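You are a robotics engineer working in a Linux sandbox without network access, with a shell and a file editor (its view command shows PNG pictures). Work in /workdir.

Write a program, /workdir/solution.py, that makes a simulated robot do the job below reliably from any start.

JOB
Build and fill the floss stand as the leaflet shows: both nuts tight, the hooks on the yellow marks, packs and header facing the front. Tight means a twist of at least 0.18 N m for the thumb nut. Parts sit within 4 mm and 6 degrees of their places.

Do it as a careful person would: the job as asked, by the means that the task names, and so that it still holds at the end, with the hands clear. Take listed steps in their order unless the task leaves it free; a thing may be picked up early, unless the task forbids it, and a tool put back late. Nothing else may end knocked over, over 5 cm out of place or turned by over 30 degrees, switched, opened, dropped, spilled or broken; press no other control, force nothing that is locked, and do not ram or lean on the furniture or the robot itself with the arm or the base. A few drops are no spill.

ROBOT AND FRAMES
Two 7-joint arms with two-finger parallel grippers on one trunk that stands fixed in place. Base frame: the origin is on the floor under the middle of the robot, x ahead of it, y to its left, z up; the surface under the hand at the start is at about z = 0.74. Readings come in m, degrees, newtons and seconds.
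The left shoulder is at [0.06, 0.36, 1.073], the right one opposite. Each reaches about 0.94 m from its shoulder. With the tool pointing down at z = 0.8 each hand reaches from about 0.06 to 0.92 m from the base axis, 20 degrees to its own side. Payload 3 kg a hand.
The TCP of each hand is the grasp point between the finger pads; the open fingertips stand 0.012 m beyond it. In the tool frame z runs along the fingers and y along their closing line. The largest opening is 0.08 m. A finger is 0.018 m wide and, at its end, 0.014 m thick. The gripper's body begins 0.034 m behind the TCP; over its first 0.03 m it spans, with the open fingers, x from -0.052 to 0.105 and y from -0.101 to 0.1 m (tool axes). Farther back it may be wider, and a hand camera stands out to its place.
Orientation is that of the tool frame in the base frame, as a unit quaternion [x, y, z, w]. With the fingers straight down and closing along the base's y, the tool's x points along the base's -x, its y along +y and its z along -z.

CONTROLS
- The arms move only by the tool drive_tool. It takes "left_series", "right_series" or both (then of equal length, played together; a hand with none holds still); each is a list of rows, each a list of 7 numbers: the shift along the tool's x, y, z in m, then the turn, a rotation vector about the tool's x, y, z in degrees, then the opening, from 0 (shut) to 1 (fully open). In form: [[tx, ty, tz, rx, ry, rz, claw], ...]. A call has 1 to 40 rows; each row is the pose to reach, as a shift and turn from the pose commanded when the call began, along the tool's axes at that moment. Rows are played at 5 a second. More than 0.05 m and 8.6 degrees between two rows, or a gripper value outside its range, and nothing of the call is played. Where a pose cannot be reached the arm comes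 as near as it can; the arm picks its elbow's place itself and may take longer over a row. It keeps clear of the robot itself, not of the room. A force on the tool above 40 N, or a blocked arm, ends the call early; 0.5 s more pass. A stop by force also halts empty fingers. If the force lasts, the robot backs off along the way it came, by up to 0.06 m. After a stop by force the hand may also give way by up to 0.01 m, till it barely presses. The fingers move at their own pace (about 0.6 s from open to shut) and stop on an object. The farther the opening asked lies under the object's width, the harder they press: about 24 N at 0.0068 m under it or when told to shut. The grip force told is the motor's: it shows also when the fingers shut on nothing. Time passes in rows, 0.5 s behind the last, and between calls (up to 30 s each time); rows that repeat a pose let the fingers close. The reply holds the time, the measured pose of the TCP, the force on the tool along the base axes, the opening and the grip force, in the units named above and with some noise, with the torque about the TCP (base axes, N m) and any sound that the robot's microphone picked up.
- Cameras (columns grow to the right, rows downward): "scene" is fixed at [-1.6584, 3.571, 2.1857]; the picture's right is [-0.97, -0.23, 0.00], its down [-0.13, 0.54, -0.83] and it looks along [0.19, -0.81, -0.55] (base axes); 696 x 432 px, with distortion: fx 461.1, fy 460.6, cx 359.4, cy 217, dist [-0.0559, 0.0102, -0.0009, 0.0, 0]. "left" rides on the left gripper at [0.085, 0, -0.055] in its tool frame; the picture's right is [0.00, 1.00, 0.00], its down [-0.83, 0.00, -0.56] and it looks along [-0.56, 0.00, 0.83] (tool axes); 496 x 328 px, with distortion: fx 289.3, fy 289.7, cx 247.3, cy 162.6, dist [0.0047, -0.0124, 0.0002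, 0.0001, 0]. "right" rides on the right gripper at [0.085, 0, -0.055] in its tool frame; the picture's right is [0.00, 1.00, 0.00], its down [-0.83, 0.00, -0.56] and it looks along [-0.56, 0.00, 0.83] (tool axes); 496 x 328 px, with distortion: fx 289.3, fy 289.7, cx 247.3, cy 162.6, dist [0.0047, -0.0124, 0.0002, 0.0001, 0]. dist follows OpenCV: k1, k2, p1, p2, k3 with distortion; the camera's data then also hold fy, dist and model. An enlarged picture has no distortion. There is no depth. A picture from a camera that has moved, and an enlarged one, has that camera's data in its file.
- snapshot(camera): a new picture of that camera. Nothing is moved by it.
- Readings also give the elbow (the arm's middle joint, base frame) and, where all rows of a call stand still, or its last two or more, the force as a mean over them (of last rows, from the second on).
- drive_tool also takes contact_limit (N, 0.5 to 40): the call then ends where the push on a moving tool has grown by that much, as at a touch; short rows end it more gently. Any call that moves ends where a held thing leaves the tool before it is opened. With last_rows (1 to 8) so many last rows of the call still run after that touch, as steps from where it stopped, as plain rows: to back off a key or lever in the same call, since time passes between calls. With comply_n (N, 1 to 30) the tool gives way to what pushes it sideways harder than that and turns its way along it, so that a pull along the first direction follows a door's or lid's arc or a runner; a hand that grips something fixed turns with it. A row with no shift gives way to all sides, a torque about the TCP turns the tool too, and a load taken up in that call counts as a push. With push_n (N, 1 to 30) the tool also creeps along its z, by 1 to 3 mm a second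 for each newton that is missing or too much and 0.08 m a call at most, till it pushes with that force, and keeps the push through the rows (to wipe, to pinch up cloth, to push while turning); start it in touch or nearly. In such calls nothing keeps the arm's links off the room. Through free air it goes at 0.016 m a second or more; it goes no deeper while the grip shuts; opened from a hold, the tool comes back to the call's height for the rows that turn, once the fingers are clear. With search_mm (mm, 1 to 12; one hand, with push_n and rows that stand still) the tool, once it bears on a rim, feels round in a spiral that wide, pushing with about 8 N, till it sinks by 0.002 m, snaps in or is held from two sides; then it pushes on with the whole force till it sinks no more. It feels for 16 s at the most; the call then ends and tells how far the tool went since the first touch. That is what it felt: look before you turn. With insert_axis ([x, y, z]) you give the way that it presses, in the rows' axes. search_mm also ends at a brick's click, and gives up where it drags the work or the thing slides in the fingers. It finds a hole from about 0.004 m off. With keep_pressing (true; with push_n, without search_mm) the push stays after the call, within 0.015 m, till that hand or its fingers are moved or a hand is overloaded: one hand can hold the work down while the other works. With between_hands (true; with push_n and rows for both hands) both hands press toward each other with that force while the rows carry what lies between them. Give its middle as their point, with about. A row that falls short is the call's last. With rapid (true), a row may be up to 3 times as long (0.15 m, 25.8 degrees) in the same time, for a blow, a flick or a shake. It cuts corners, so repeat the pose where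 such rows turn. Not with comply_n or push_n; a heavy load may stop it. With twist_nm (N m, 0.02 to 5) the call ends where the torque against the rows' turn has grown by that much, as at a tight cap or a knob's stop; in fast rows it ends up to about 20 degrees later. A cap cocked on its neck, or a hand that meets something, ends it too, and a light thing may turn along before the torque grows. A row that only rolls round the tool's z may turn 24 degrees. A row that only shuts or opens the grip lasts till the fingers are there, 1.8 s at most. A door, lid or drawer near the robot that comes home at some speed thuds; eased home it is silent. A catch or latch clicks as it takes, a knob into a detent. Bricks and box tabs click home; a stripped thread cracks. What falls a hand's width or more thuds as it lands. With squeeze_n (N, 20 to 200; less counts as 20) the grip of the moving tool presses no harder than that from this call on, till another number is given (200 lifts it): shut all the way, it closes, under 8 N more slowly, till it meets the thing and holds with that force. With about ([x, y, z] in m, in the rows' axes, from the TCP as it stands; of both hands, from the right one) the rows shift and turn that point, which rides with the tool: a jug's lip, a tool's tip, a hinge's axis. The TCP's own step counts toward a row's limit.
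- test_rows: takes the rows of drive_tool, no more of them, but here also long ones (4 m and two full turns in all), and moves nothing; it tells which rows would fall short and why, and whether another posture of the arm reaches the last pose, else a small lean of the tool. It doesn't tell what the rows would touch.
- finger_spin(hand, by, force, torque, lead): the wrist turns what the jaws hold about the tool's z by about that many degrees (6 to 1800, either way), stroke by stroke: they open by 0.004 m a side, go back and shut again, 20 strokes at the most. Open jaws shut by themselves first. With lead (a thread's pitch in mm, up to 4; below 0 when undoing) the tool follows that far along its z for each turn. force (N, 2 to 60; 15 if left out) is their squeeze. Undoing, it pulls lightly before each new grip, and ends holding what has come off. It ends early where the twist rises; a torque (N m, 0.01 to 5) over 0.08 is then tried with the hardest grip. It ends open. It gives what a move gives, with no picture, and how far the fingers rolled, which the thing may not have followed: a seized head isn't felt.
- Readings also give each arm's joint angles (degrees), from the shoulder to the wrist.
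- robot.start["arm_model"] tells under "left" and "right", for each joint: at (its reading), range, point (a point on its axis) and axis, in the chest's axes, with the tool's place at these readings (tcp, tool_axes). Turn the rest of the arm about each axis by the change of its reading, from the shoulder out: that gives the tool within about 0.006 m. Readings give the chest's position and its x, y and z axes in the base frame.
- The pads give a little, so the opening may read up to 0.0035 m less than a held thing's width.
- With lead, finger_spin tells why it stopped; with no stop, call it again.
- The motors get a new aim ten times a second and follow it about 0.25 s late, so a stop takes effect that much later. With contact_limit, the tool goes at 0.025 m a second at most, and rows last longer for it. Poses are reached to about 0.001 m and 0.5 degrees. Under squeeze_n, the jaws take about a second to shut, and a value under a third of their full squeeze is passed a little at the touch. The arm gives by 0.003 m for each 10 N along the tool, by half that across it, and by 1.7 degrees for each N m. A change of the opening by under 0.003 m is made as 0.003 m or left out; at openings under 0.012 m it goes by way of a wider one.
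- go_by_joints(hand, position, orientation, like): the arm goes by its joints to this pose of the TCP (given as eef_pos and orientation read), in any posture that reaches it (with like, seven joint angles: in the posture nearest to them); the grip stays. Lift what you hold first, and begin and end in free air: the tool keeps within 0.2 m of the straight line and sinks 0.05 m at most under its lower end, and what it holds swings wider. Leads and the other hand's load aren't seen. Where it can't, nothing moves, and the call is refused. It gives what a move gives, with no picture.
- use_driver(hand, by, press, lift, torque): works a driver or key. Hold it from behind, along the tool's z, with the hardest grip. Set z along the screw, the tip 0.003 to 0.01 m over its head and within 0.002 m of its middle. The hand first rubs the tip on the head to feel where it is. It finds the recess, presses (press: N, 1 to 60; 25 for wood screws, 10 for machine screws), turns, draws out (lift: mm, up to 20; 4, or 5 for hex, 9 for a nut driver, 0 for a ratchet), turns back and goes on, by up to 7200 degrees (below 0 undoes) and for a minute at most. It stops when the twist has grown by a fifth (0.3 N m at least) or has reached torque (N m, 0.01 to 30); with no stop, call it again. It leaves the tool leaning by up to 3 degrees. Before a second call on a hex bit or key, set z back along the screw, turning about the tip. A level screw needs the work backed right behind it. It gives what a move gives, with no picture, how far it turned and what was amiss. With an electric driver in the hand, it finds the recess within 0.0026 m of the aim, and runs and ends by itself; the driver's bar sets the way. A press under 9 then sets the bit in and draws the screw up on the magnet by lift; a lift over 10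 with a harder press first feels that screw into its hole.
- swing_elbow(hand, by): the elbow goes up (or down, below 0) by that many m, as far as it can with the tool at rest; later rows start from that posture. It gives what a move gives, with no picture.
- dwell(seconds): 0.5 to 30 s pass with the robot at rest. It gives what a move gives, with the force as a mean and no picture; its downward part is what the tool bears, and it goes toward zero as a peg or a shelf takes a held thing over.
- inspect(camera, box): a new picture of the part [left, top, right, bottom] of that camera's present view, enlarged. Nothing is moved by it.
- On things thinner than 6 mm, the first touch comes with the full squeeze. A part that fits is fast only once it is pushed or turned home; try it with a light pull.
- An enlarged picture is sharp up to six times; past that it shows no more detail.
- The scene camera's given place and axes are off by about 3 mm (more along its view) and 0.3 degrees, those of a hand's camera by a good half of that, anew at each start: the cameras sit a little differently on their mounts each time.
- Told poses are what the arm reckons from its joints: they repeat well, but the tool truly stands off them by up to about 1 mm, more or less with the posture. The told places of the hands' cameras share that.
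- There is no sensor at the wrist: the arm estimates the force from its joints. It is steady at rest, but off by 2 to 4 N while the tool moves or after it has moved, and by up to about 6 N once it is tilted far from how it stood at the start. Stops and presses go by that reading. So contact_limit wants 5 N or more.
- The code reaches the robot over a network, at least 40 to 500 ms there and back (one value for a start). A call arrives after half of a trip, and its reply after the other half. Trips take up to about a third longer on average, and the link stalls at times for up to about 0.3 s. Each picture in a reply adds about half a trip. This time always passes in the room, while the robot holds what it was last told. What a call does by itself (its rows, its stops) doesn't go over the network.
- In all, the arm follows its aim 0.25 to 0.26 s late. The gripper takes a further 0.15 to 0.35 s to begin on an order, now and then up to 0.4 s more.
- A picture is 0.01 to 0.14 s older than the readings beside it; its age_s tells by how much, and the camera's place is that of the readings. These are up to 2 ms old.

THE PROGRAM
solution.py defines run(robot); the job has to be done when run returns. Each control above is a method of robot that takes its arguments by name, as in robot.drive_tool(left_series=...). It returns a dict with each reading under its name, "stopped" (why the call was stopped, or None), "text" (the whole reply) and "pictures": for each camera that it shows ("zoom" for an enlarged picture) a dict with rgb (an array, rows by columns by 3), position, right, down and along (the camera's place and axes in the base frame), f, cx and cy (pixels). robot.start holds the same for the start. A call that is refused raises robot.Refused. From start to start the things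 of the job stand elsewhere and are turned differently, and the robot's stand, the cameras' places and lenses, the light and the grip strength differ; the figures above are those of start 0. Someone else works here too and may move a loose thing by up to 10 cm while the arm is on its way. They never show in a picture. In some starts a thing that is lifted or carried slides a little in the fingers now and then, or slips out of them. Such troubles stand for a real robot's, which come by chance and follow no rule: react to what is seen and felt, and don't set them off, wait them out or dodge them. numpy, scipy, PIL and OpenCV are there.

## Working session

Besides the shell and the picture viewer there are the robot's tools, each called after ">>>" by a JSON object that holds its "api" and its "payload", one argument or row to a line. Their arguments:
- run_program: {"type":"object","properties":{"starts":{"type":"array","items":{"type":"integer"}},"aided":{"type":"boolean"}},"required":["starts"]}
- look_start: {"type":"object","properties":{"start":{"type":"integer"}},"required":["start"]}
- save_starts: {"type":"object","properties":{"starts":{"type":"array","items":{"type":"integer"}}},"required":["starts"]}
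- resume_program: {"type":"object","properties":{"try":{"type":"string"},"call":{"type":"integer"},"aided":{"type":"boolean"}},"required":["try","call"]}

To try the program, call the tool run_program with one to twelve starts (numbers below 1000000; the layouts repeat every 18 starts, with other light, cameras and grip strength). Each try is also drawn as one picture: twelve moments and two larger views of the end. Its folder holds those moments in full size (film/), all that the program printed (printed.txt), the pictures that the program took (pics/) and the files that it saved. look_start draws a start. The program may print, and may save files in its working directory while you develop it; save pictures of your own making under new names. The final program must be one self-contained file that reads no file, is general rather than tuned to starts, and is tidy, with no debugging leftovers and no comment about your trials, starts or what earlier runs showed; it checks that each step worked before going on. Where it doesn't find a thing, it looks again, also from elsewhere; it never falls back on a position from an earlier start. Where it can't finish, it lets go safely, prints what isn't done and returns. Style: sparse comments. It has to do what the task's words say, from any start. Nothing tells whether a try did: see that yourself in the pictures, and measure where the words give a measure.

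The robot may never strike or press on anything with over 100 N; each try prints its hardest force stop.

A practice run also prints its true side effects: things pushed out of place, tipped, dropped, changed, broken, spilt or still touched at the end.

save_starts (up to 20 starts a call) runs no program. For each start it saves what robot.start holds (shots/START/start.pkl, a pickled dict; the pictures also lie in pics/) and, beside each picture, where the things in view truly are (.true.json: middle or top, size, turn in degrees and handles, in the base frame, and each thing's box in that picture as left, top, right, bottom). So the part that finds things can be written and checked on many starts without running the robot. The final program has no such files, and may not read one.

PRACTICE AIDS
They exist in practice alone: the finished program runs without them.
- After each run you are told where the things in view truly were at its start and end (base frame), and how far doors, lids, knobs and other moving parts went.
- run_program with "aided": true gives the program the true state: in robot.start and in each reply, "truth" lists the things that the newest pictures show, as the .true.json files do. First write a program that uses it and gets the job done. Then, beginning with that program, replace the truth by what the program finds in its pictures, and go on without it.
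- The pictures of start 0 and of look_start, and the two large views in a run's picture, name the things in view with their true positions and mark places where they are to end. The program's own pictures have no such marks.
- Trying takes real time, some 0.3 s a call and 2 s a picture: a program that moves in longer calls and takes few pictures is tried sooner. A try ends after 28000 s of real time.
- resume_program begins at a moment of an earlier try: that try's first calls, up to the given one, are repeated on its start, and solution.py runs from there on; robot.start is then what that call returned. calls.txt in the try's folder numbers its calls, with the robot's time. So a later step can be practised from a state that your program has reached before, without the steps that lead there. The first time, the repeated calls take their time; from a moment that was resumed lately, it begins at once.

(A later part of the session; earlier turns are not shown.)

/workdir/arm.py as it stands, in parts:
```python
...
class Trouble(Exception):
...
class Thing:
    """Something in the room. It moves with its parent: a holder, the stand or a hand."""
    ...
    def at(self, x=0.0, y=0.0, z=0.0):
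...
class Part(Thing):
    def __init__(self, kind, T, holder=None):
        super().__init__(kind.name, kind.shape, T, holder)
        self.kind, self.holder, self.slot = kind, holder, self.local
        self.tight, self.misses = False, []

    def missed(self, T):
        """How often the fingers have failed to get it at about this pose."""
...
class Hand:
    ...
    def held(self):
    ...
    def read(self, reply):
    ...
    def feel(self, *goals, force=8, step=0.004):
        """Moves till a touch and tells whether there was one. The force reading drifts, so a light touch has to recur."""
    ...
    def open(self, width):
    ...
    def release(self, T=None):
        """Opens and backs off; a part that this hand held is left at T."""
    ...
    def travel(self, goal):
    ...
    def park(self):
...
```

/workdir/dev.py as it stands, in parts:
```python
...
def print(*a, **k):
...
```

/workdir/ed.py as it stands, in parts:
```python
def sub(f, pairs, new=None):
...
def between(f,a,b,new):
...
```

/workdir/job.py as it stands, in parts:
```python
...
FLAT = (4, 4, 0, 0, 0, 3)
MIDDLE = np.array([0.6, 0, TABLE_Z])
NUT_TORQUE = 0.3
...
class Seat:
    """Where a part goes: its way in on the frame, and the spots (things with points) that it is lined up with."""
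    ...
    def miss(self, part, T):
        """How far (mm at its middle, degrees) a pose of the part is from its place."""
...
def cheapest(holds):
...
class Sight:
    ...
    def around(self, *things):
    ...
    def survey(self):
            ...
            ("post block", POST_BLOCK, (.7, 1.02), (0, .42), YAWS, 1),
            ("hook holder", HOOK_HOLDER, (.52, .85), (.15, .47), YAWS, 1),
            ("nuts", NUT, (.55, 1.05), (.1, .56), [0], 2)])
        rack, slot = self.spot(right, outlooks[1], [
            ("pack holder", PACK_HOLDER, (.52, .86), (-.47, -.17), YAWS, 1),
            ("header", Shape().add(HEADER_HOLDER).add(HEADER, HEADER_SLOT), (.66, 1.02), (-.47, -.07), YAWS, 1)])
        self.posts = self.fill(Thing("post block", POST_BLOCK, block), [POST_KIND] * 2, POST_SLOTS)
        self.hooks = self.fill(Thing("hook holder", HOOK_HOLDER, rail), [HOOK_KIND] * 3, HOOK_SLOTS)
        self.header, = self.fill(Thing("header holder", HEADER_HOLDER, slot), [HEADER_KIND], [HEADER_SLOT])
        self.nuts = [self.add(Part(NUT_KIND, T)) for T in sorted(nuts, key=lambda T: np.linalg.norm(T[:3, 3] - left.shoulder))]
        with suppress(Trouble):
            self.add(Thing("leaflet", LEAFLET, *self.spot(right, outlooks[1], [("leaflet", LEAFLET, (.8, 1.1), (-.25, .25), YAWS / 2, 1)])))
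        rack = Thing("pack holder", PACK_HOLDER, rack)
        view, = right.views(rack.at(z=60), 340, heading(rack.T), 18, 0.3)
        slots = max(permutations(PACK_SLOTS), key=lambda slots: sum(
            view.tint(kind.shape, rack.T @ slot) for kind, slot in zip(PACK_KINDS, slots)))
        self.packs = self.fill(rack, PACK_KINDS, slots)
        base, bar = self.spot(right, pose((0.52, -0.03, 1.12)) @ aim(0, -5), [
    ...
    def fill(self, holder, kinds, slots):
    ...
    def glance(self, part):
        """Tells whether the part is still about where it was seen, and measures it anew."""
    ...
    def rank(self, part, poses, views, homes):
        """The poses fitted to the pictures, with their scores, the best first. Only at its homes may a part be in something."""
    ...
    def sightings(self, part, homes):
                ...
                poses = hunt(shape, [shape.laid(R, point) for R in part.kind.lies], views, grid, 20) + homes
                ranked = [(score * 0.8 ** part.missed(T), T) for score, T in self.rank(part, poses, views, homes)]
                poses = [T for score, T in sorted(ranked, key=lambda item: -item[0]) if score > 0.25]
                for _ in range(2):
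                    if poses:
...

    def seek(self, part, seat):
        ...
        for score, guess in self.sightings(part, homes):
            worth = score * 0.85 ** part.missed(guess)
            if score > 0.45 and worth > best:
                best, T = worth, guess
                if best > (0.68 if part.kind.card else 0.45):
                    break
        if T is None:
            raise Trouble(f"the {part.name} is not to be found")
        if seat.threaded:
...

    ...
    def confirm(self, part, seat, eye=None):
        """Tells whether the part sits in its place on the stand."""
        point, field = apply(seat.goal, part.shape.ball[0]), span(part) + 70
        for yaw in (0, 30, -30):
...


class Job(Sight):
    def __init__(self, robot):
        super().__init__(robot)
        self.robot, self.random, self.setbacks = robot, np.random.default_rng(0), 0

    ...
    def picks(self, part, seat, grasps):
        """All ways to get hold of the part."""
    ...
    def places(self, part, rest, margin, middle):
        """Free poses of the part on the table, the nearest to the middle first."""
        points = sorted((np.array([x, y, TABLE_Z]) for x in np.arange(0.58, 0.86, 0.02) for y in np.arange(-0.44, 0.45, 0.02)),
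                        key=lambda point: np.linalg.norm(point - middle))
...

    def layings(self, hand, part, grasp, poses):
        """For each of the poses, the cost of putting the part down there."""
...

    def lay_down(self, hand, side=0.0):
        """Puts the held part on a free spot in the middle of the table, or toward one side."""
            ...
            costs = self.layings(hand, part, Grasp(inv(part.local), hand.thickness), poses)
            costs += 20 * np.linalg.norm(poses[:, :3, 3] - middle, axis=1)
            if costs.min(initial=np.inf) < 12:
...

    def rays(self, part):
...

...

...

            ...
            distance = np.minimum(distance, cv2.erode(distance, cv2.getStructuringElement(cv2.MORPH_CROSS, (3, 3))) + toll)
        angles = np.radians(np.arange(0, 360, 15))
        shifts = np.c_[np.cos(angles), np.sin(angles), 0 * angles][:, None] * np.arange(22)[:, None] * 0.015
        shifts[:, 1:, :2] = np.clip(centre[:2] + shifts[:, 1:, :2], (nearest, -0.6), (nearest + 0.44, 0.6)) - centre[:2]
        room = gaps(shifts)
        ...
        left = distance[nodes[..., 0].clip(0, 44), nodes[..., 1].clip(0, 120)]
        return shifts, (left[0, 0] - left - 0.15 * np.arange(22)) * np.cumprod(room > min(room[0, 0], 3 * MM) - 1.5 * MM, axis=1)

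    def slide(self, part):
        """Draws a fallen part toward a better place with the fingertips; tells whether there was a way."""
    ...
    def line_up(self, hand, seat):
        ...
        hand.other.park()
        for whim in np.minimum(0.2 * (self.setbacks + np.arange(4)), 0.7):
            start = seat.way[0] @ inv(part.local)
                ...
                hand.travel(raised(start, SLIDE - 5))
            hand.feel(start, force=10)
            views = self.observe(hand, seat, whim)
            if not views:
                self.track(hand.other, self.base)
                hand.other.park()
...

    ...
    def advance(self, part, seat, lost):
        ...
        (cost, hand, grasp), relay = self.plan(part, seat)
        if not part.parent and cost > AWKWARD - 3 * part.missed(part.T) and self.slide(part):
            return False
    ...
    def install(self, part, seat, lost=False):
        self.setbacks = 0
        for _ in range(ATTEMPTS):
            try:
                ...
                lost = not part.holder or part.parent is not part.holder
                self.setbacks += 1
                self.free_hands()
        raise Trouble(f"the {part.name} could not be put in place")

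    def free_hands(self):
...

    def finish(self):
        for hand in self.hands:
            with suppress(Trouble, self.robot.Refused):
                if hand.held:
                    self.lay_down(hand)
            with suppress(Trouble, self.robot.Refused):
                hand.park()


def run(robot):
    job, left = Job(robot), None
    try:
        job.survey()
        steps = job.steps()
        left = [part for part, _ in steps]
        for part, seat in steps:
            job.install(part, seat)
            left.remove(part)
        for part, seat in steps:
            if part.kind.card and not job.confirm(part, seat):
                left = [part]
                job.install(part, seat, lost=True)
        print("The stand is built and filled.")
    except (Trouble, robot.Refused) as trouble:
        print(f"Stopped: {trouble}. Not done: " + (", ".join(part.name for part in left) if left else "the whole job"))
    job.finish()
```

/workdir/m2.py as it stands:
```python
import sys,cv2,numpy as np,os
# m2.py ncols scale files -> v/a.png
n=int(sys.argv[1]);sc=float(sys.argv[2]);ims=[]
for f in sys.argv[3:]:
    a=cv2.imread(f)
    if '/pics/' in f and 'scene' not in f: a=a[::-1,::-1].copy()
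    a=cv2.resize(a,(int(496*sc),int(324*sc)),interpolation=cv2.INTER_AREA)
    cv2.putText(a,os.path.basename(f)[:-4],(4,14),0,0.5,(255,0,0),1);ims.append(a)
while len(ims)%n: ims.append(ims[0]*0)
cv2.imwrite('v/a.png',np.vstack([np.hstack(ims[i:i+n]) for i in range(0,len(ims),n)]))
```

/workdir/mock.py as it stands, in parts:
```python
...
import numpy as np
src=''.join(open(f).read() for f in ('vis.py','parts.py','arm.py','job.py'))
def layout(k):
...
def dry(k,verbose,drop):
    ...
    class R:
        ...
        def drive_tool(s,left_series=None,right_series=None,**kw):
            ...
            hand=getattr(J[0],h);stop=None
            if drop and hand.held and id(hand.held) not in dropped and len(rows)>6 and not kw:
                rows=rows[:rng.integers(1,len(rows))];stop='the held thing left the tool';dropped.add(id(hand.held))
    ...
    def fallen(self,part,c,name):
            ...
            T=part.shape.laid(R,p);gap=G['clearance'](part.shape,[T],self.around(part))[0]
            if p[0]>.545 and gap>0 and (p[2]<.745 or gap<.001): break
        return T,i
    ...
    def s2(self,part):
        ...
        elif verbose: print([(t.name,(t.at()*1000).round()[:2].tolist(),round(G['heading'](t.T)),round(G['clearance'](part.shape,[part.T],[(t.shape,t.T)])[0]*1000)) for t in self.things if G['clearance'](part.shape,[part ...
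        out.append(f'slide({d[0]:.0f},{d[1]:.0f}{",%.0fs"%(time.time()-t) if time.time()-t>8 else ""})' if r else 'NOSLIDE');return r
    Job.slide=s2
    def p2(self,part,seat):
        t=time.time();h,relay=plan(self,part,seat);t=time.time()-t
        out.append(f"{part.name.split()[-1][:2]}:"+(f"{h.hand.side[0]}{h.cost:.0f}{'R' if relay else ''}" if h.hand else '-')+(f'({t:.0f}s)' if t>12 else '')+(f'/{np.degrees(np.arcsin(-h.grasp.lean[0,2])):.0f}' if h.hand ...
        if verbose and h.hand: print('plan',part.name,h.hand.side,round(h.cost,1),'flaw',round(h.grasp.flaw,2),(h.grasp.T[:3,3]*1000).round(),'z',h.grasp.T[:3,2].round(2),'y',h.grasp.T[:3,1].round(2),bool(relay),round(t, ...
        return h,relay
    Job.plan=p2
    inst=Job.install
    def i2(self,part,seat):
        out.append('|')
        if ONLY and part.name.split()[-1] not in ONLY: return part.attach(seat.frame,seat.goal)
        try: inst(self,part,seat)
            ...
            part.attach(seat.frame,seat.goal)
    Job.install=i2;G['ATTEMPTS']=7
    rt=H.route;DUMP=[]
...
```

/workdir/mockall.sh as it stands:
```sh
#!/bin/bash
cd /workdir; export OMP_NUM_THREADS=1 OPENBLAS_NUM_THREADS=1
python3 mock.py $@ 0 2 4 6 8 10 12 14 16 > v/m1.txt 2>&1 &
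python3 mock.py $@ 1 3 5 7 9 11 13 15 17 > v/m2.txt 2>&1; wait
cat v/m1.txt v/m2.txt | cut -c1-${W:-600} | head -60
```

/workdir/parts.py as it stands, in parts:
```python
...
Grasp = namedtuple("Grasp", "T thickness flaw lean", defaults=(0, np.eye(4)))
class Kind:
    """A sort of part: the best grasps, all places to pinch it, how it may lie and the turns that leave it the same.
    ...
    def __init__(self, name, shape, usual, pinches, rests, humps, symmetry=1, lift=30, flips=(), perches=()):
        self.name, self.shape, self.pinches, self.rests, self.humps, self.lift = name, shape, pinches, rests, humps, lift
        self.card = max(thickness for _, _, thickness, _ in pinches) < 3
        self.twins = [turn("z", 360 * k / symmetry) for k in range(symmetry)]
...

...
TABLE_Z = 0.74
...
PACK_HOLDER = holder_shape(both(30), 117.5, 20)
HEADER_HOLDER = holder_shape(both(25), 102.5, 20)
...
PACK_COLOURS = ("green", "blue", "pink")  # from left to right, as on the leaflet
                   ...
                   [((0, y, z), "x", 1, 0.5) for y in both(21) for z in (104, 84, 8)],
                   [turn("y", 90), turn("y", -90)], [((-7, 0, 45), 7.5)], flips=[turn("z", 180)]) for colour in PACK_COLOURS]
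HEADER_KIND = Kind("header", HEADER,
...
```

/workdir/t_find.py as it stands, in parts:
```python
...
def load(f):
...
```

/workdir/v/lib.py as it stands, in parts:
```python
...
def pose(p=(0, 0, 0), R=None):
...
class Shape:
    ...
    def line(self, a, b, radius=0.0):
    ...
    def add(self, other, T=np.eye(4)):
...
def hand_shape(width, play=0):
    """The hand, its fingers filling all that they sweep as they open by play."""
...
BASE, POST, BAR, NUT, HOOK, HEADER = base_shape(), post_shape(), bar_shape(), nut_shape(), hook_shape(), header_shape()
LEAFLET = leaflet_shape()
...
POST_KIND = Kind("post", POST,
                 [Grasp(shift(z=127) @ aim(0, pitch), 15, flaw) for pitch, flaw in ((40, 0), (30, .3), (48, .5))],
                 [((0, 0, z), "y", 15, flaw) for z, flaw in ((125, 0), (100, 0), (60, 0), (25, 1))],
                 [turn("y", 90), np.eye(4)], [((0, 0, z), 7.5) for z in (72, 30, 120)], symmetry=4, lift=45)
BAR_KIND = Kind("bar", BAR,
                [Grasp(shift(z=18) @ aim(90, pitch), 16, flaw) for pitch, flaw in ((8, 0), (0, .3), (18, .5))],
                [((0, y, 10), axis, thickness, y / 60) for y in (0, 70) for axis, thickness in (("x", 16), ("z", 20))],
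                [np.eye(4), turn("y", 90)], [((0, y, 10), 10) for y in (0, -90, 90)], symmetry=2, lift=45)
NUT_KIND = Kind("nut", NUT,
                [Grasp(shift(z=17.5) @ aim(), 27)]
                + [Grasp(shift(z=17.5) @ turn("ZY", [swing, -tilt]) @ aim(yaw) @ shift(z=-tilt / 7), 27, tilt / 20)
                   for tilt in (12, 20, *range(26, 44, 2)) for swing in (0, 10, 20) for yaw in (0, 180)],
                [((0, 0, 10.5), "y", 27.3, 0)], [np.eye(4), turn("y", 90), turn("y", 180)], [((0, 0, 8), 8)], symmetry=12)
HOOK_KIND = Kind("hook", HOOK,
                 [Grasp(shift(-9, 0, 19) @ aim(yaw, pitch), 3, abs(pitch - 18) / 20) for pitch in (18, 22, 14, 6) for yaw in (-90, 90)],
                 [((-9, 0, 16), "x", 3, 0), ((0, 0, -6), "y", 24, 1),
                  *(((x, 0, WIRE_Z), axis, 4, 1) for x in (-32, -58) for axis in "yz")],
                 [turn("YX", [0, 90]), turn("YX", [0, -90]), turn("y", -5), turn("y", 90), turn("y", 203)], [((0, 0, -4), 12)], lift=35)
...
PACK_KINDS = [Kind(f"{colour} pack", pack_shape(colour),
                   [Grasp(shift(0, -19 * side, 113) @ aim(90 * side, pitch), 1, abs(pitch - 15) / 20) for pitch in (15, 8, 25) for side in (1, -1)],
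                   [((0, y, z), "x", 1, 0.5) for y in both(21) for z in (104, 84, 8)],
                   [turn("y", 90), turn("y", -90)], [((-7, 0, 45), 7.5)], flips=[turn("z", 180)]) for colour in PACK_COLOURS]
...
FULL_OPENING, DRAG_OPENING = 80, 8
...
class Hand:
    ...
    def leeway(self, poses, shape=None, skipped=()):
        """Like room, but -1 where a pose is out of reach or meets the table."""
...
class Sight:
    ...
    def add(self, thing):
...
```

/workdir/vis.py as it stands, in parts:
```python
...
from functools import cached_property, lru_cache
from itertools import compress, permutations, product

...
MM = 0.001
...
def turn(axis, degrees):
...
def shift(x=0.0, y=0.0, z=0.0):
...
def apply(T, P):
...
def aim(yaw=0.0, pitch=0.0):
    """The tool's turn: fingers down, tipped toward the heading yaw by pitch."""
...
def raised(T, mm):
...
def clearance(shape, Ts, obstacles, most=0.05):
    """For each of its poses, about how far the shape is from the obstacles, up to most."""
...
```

```bash
cd /workdir; mkdir -p old/v4; cp vis.py parts.py arm.py job.py old/v4/; cat > v/e2.py <<'E'
from ed import *
sub('parts.py','self.card = max(thickness for _, _, thickness, _ in pinches) < 3','self.card = shape.printed')
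sub('parts.py','''[((-7, 0, 45), 7.5)], flips=[turn("z", 180)]) for colour in PACK_COLOURS]''','''[((-7, 0, 45), 7.5)], flips=[turn("z", 180)],
                   perches=[shift(0, tilt / 2, abs(tilt) / 2) @ turn("x", tilt) for tilt in (-30, -16, 16, 30)]) for colour in PACK_COLOURS]''')
open('parts.py','a').write('''PACK_HOLDER_KIND, HEADER_HOLDER_KIND = (
    Kind(name, shape, [Grasp(shift(0, y, 17) @ aim(90, pitch), width, (abs(y) + abs(pitch)) / 25) for y in (0, -20, 20, -40, 40) for pitch in (0, 15, -15)],
         [], [np.eye(4)], [((0, 0, 10), 10)], symmetry=2, lift=15)
    for name, shape, width in (("pack holder", PACK_HOLDER, 60), ("header holder", HEADER_HOLDER, 50)))
''')
sub('arm.py','self.tight, self.misses = False, []','self.tight, self.misses, self.setbacks, self.vain_searches = False, [], 0, 0')
sub('job.py','self.fill(Thing("header holder", HEADER_HOLDER, slot)','self.fill(Part(HEADER_HOLDER_KIND, slot)')
sub('job.py','rack = Thing("pack holder", PACK_HOLDER, rack)','rack = Part(PACK_HOLDER_KIND, rack)')
sub('job.py','''                ranked = [(score * 0.8 ** part.missed(T), T) for score, T in self.rank(part, poses, views, homes)]
                poses = [T for score, T in sorted(ranked, key=lambda item: -item[0]) if score > 0.25]
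''','''                ranked = sorted(self.rank(part, poses, views, homes), key=lambda item: -item[0] * 0.85 ** part.missed(item[1]))
                poses = [T for score, T in ranked if score > 0.25]
''')
sub('job.py','''            worth = score * 0.85 ** part.missed(guess)
            if score > 0.45 and worth > best:
                best, T = worth, guess
                if best > (0.68 if part.kind.card else 0.45):
                    break
        if T is None:
''','''            worth = score if score > 0.68 else score * 0.85 ** part.missed(guess)
            if score > 0.45 and worth > best:
                best, T = worth, guess
                if best > (0.68 if part.kind.card else 0.45):
                    break
        part.vain_searches = part.vain_searches + 1 if T is None else 0
        if T is None:
''')
sub('job.py','''        """Tells whether the part sits in its place on the stand."""
''','''        """Tells whether the part sits in its place."""
        if seat.frame is self.table:
            return self.glance(part) and (seat.miss(part, part.T) < 10).all()
''')
sub('job.py','self.robot, self.random, self.setbacks = robot, np.random.default_rng(0), 0','self.robot, self.random, self.aside = robot, np.random.default_rng(0), []')
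sub('job.py','0.2 * (self.setbacks + np.arange(4))','0.2 * (part.setbacks + np.arange(4))')
sub('job.py','''        self.setbacks = 0
''','')
sub('job.py','''                self.setbacks += 1
                self.free_hands()
''','''                part.setbacks += 1
                self.free_hands()
                if part.vain_searches > 2:
                    break
''')
sub('job.py','''            hand.feel(start, force=10)
''','''            hand.feel(start, force=10)
            if seat.frame is self.table:
                return True
''')
sub('job.py','np.arange(-0.44, 0.45, 0.02)','np.arange(-0.58, 0.59, 0.02)')
between('job.py','    def lay_down(self','        angles = np.radians(np.arange(0, 360, 15))','''    def landing(self, hand, part, grasp, middle):
        """A free place near the middle at which the hand can put the part down."""
        for rest, margin in product([*part.kind.rests, np.eye(4)], (35 * MM, 10 * MM)):
            poses = self.places(part, rest, margin, middle)[:300]
            costs = self.layings(hand, part, grasp, poses) + 20 * np.linalg.norm(apply_all(poses, part) - middle, axis=1)
            if costs.min(initial=np.inf) < 12:
                return poses[costs.argmin()]
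        raise Trouble(f"there is no room to put the {part.name} down")

    def lay_down(self, hand, side=0.0):
        """Puts the held part on a free spot in the middle of the table, or toward one side."""
        part = hand.held
        goal = self.landing(hand, part, Grasp(inv(part.local), hand.thickness), MIDDLE + (0, 0.06 * side, 0))
        hand.other.park()
        hand.travel(raised(goal, 15) @ inv(part.local))
        hand.feel(raised(goal, -1.5) @ inv(part.local), force=6)
        hand.release(goal)

    def table_seat(self, T):
        return Seat(self.table, [inv(self.table.T) @ raised(T, z) for z in (15, 0)], [], 0, 8, 2)

    def slid_gaps(self, part, shifts, without=()):
        poses = np.array([*map(pose, shifts.reshape(-1, 3))]) @ raised(part.T, 4)
        return clearance(part.shape, poses, self.around(part, *without)).reshape(shifts.shape[:-1])

    def remoteness(self, part, without=()):
        """A grid's corner and, for each centimetre of it, how hard the part is to slide from there to a good place.

        For a card that is over the table's edge, where its faces can be gripped; for other parts, the open table."""
        centre, edge = part.at(*part.kind.humps[0][0]), self.table.at()[0]
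        front = centre[0] - apply(part.T, part.shape.dots)[:, 0].min()
        nearest = edge + (max(14 * MM, front - 30 * MM) if part.kind.card else front + 20 * MM)
        x, y = np.meshgrid(nearest + np.arange(45) * 0.01, np.arange(-60, 61) * 0.01, indexing="ij")
        room = self.slid_gaps(part, np.dstack([x - centre[0], y - centre[1], 0 * x]), without)
        toll = np.float32(1 + 30 * (room < 2 * MM) + 3 * np.exp(-room.clip(0) / 0.01) + 4 * (x > 0.86))
        good = (x == nearest) & (room > 0.015) if part.kind.card else (x < 0.68) & (room > 0.04)
        distance = np.where(good & (np.abs(y) < 0.58), 0, 1e4).astype(np.float32)
        for _ in range(200):
            distance = np.minimum(distance, cv2.erode(distance, cv2.getStructuringElement(cv2.MORPH_CROSS, (3, 3))) + toll)

        def lookup(shifts):
            nodes = np.rint((centre + shifts - (nearest, -0.6, 0)) / 0.01).astype(int)
            return distance[nodes[..., 0].clip(0, 44), nodes[..., 1].clip(0, 120)]

        return lookup, np.array([(nearest, -0.6), (nearest + 0.44, 0.6)]) - centre[:2]

    def make_way(self, part):
        """Sets an empty holder aside if it boxes the fallen part in; tells whether it did."""
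        holds = {}
        for holder in (self.packs[0].holder, self.header.holder):
            loaded = any(thing.parent is holder for thing in self.things)
            covered = clearance(holder.shape, [raised(holder.T, 15)], [(part.shape, part.T)])[0] < 0
            if holder not in (part, *dict(self.aside)) and not loaded and not covered:
                holds[holder] = cheapest(self.picks(holder, self.table_seat(holder.T), holder.kind.usual))
        movable = [holder for holder, hold in holds.items() if hold.cost < 9]
        choices = [some for count in range(len(movable) + 1) for some in combinations(movable, count)]
        for holder in min(choices, key=lambda some: self.remoteness(part, some)[0](0) + 70 * len(some))[:1]:
            goal = self.landing(holds[holder].hand, holder, holds[holder].grasp, FAR_RIGHT)
            self.aside.append((holder, self.table_seat(holder.T)))
            self.install(holder, self.table_seat(goal))
            return True
        return False

    def put_back(self):
        while self.aside:
            self.install(*self.aside[-1])
            self.aside.pop()

    def rays(self, part):
        """Straight ways to slide a fallen part along, and how much nearer each station is to a good place."""
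        remoteness, limits = self.remoteness(part)
''')
between('job.py','        shifts[:, 1:, :2] = np.clip(centre','        return shifts, (left','''        shifts[:, 1:, :2] = np.clip(shifts[:, 1:, :2], *limits)
        room, left = self.slid_gaps(part, shifts), remoteness(shifts)
''')
sub('job.py','apply_all(poses, part)','poses[:, :3, 3]')
sub('job.py','''        """A grid's corner and, for each centimetre of it, how hard the part is to slide from there to a good place.

        For a card that is''','''        """How hard it is to slide the part to a good place, as a function of a shift, and the limits of such shifts.

        For a card a good place is''')
sub('job.py','part.missed(part.T) and self.slide(part):','part.missed(part.T) and (self.make_way(part) or self.slide(part)):')
sub('job.py','MIDDLE = np.array([0.6, 0, TABLE_Z])','MIDDLE, FAR_RIGHT = np.array([0.6, 0, TABLE_Z]), np.array([0.68, -0.62, TABLE_Z])')
sub('vis.py','import compress, permutations','import combinations, compress, permutations')
between('job.py','    def finish(self):','XXXX' if 0 else 'def run(robot):','''    def finish(self):
        for hand in self.hands:
            with suppress(Trouble, self.robot.Refused):
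                if hand.held:
                    self.lay_down(hand)
        with suppress(Trouble):
            self.put_back()
        for hand in self.hands:
            with suppress(Trouble, self.robot.Refused):
                hand.park()


''')
s=open('job.py').read();s=s[:s.index('def run(robot):')]+'''def run(robot):
    job, left = Job(robot), ["the whole job"]
    try:
        job.survey()
        steps = job.steps()
        left = [part.name for part, _ in steps]
        for part, seat in steps:
            job.install(part, seat)
            left.remove(part.name)
            job.put_back()
        for part, seat in steps:
            if part.kind.card and not job.confirm(part, seat):
                left.append(part.name)
                job.install(part, seat, lost=True)
                left.remove(part.name)
    except (Trouble, robot.Refused) as trouble:
        print(f"Stopped: {trouble}")
    job.finish()
    left += [f"putting the {holder.name} back" for holder, _ in job.aside]
    print("Not done: " + ", ".join(left) if left else "The stand is built and filled.")
''';open('job.py','w').write(s)
sub('mock.py',"    Job.slide=s2\n","""    Job.slide=s2
    mw=Job.make_way
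    def w2(self,part):
        t=time.time();r=mw(self,part)
        if r: out.append(f'ASIDE{(self.aside[-1][0].at()[:2]*1000).round().astype(int).tolist()}{time.time()-t:.0f}s'.replace(' ',''))
        return r
    Job.make_way=w2
""")
sub('mock.py',"if ONLY and part.name.split()[-1] not in ONLY:","if ONLY and part.name.split()[-1] not in ONLY+['holder']:")
sub('mock.py',"if drop and hand.held and id(hand.held) not in dropped","if drop and hand.held and 'holder' not in hand.held.name and id(hand.held) not in dropped")
sub('mock.py',"G['ATTEMPTS']=7","G['ATTEMPTS']=12")
E
PYTHONPATH=. python3 v/e2.py && cat ed.py && sed -n '/    def rays/,/    def slide/p' job.py && ./build.sh && (cat mockall.sh >/dev/null; time timeout 560 python3 mock.py -d1 -oheader 0 5 3)
```

```text
def sub(f, pairs, new=None):
    if new is not None: pairs=[(pairs,new)]
    s=open(f).read()
    for a,b in pairs:
        assert s.count(a)==1,(f,a,s.count(a))
        s=s.replace(a,b)
    open(f,'w').write(s)
def between(f,a,b,new):
    s=open(f).read();i=s.index(a);j=s.index(b,i) if b else len(s)
    open(f,'w').write(s[:i]+new+s[j:])
    def rays(self, part):
        """Straight ways to slide a fallen part along, and how much nearer each station is to a good place."""
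        remoteness, limits = self.remoteness(part)
        angles = np.radians(np.arange(0, 360, 15))
        shifts = np.c_[np.cos(angles), np.sin(angles), 0 * angles][:, None] * np.arange(22)[:, None] * 0.015
        shifts[:, 1:, :2] = np.clip(shifts[:, 1:, :2], *limits)
        room, left = self.slid_gaps(part, shifts), remoteness(shifts)
        return shifts, (left[0, 0] - left - 0.15 * np.arange(22)) * np.cumprod(room > min(room[0, 0], 3 * MM) - 1.5 * MM, axis=1)

    def slide(self, part):
1726 solution.py
0 29 18 43s | he:r2 <r1 780,-116> he:- slide(-26,15) he:- NOSLIDE !header cannot be reached he:- NOSLIDE !header cannot be reached he:- NOSLIDE !header cannot be reached he:- NOSLIDE !header cannot be reached he:- NOSLIDE !header cannot be reached he:- NOSLIDE !header cannot be reached he:- NOSLIDE !header cannot be reached he:- NOSLIDE !header cannot be reached he:- NOSLIDE !header cannot be reached he:- NOSLIDE !header cannot be reached GIVEUP OK
5 82 28 18s | he:r6/7 <r1 828,-275> he:- | ho:r1 ASIDE[680,-580]2s he:- slide(-284,0) he:l3 | ho:r1 OK
3 74 25 46s | he:r1 <r1 762,-75> he:- | ho:r1 ASIDE[680,-580]3s he:- slide(-11,-11) he:- slide(-21,-21) he:- NOSLIDE !header cannot be reached he:- NOSLIDE !header cannot be reached he:- NOSLIDE !header cannot be reached he:- NOSLIDE !header cannot be reached he:- NOSLIDE !header cannot be reached he:- NOSLIDE !header cannot be reached he:- NOSLIDE !header cannot be reached he:- NOSLIDE !header cannot be reached GIVEUP | ho:r1 OK
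real	1m47.306s
user	1m46.041s
sys	0m1.197s
```

```bash
cd /workdir; cat > v/e3.py <<'E'
from ed import *
sub('mock.py',"""        out.append(f'slide(""","""        if not r and not part.parent and 'NOSLIDE' in out:
            import cv2
            im=np.full((330,480,3),255,np.uint8)
            for th in self.things:
                for e in th.shape.edges:
                    P=G['apply'](th.T,e[:6].reshape(2,3));uv=np.c_[(.25-P[:,1])*500,(1.1-P[:,0])*500].astype(int)
                    cv2.line(im,tuple(map(int,uv[0])),tuple(map(int,uv[1])),(0,0,255) if th is part else (90,90,90))
            cv2.line(im,(0,285),(480,285),(255,0,0));cv2.imwrite(f'v/ns{k}_{drop}.png',im);part.vain_searches=3
        out.append(f'slide(""")
sub('mock.py',"if p[0]>.545 and gap>0 and","if p[0]>.545 and gap>0 and not (name=='header' and abs(p[1])<.17 and .7<p[0]<.81) and")
E
PYTHONPATH=. python3 v/e3.py; rm -f v/ns*.png; time W=400 ./mockall.sh -d1 -oheader | sed 's/he:- //g; s/ !header cannot be reached//g; s/| ho:r[0-9]* //g; s/^\([0-9]*\) [0-9]* [0-9]* /\1 /'
```

```text
0 21s | he:r2 <r1 916,-227> ASIDE[680,-580]2s ASIDE[620,-500]1s slide(-304,-82) slide(-60,0) he:l4 OK
2 21s | he:r2 <r1 755,-185> slide(-16,58) slide(0,30) slide(-8,29) NOSLIDE NOSLIDE GIVEUP OK
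4 16s | he:r2 <r1 698,-72> slide(-147,0) he:l4 OK
6 12s | he:r1 <r1 703,-424> slide(-134,-176) he:r3 OK
8 19s | he:r2 <r1 755,-242> ASIDE[680,-580]2s slide(-210,0) he:l4 OK
10 15s | he:r7/11 <r1 819,-285> ASIDE[680,-580]2s slide(-240,0) he:l3 OK
12 15s | he:r1 <r1 659,-36> slide(-115,0) he:l5 OK
14 18s | he:r3 <r1 669,-74> slide(-105,0) he:r6 OK
16 17s | he:r3 <r1 688,-73> slide(-120,0) he:r5 OK
1 16s | he:r5/6 <r1 689,-56> slide(-105,-182) he:r5 OK
3 14s | he:r1 <r1 838,-71> ASIDE[680,-580]3s NOSLIDE NOSLIDE GIVEUP OK
5 16s | he:r6/7 <r1 828,-275> ASIDE[680,-580]2s slide(-284,0) he:l3 OK
7 17s | he:r1 <r0 846,-128> slide(-37,65) slide(4,14) NOSLIDE NOSLIDE GIVEUP OK
9 8s | he:r4/3 <r0 864,-77> NOSLIDE NOSLIDE GIVEUP OK
11 15s | he:r1 <r1 797,-286> slide(-158,-273) slide(-59,0) he:r4 OK
13 14s | he:r1 <r0 837,-40> ASIDE[680,-580]3s NOSLIDE NOSLIDE GIVEUP OK
15 18s | he:r1 <r1 804,-225> ASIDE[680,-580]2s slide(-234,-135) he:r5 OK
17 23s | he:r1 <r0 938,-326> ASIDE[680,-580]2s ASIDE[600,-520]1s slide(-290,78) slide(-84,0) he:r4R OK
real	2m33.758s
user	4m52.775s
sys	0m0.787s
```

```bash
cd /workdir; python3 m2.py 3 1.4 v/ns*.png
```

```text
(no output)
```

View /workdir/v/a.png

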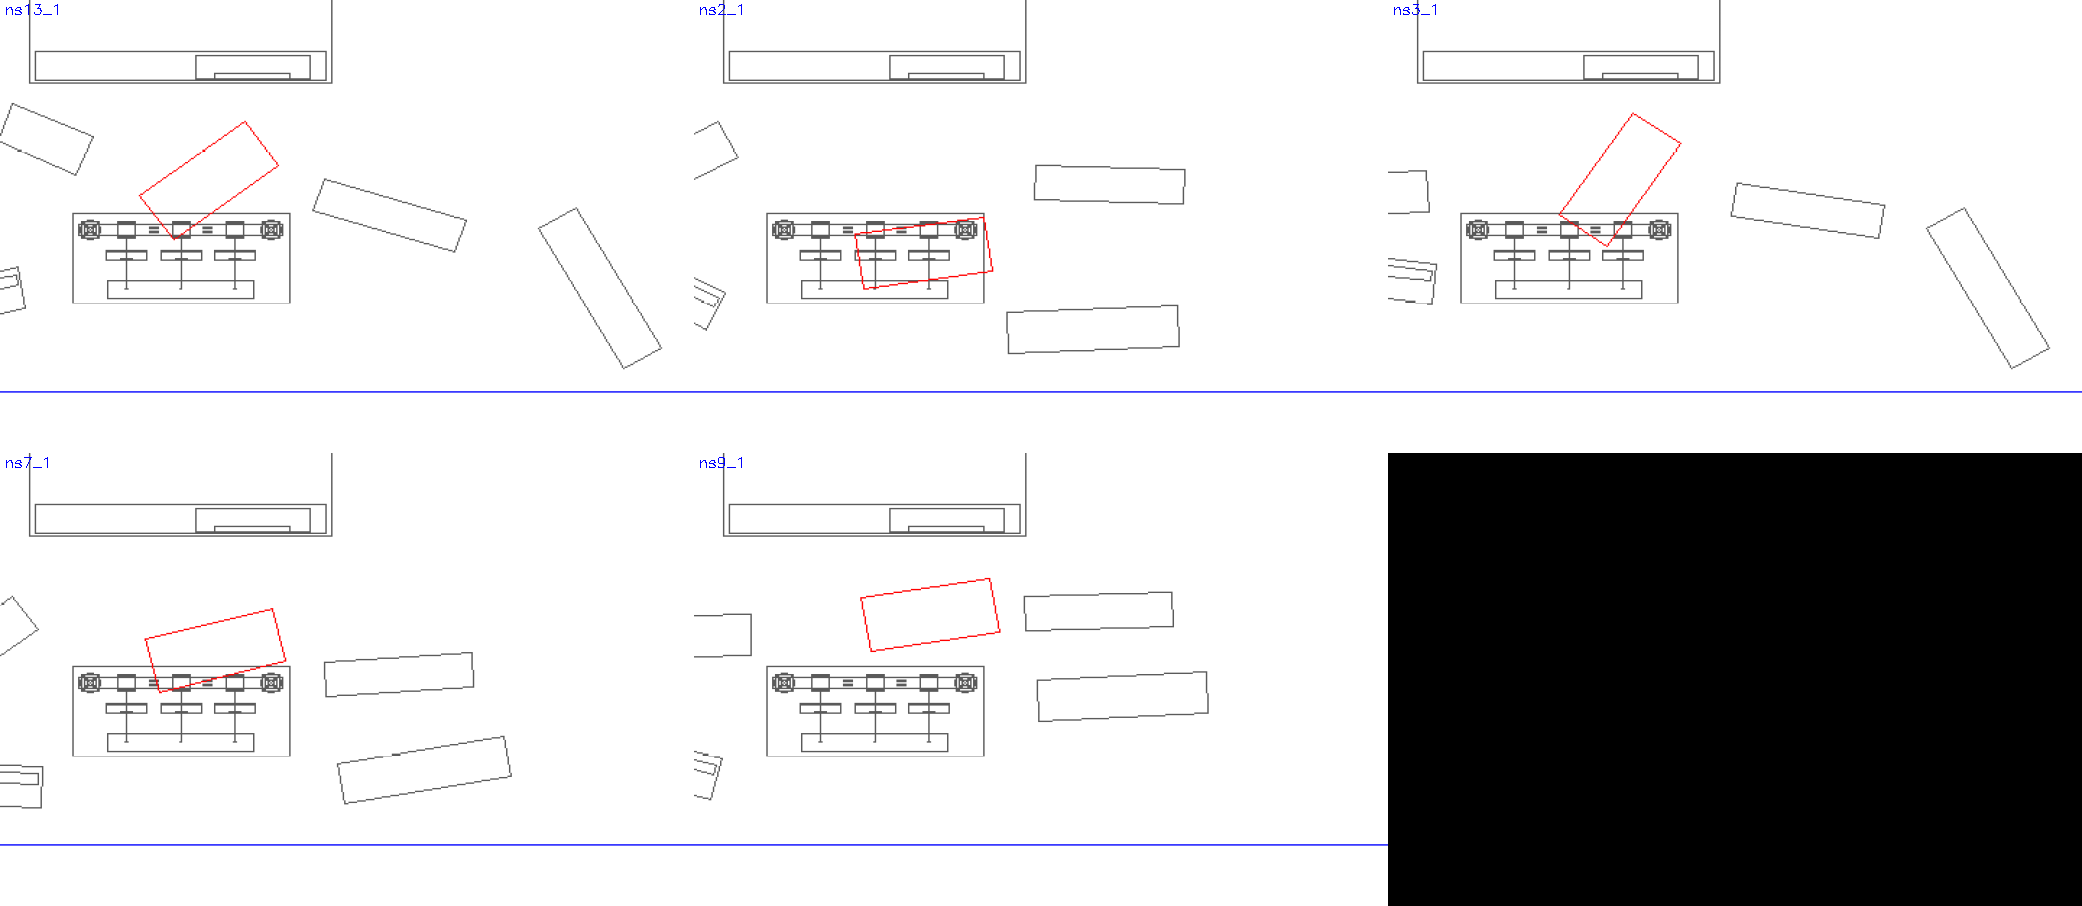

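```bash
cd /workdir; cat vis.py parts.py arm.py job.py > v/lib.py; cat > v/t4.py <<'E'
import pickle,types,sys,time
exec(open('v/lib.py').read())
st=pickle.load(open('shots/5/start.pkl','rb'));J=Job(types.SimpleNamespace(start=st))
K={k.name:k.shape for k in (POST_KIND,BAR_KIND,NUT_KIND,HOOK_KIND,*PACK_KINDS)};K.update(base=BASE,leaflet=LEAFLET)
for n,T,_,_ in pickle.load(open('runs/039_start221/seek06.pkl','rb')):
    if n in K: J.add(Thing(n,K[n],T))
h=J.right;f=hand_shape(DRAG_OPENING)
for name,P,Y in (('now',(0,20,-20,-35,-50),30),('fine',(0,12,-12,20,-20,28,-28,35,-35,42,-42,50,-50,60,-60),15)):
    print(name)
    for x in (.96,.93,.9,.87,.84,.81):
        row=[]
        for y in (0,-.04,-.08,-.12,-.16,-.2,-.3):
            tools=np.array([pose((x,y,.7435))@aim(yaw,p)@shift(-7*np.sign(p),0,-12) for p in P for yaw in range(0,360,Y)])
            g=np.minimum(*(h.leeway(p,f,(h.other,)) for p in (tools,shift(z=8)@tools@shift(z=-35))))
            row.append(f'{(g>MM).sum():3d}')
        print(x,*row)
E
python3 v/t4.py
```

```text
now
0.96   0   0   0   0   0   0   0
0.93   0   0   0   0   0   0   2
0.9   0   0   0   0   0   2   8
0.87   0   0   0   0   0   2  16
0.84   0   0   0   0   1   5  28
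0.81   0   0   0   1   6   8  31
fine
0.96   0   0   0   0   0   0   0
0.93   0   0   0   0   0   0   6
0.9   0   0   0   0   0   4  29
0.87   0   0   0   0   2  10  62
0.84   0   0   0   0   8  20 105
0.81   0   0   0   1  21  36 134
```

```bash
cd /workdir && ls && wc -l vis.py parts.py arm.py job.py solution.py && cat build.sh
```

```text
arm.py
body.py
build.sh
bundle.py
dev.py
dims.py
ed.py
fing.py
job.py
kin.py
lib0.py
m2.py
mock.py
mockall.sh
mont.py
old
parts.py
pics
runs
seg.sh
shots
solution.py
start0
sumr.sh
t_find.py
t_ik.py
trial.py
trial0.py
v
vis.py
   465 vis.py
   183 parts.py
   399 arm.py
   679 job.py
  1726 solution.py
  3452 total
#!/bin/bash
# build.sh [dev [trial.py]]
cd /workdir
cat vis.py parts.py arm.py job.py > solution.py
if [ "$1" = dev ]; then cat dev.py $2 >> solution.py; fi
python3 -c "import ast;ast.parse(open('solution.py').read())" && wc -l solution.py
```

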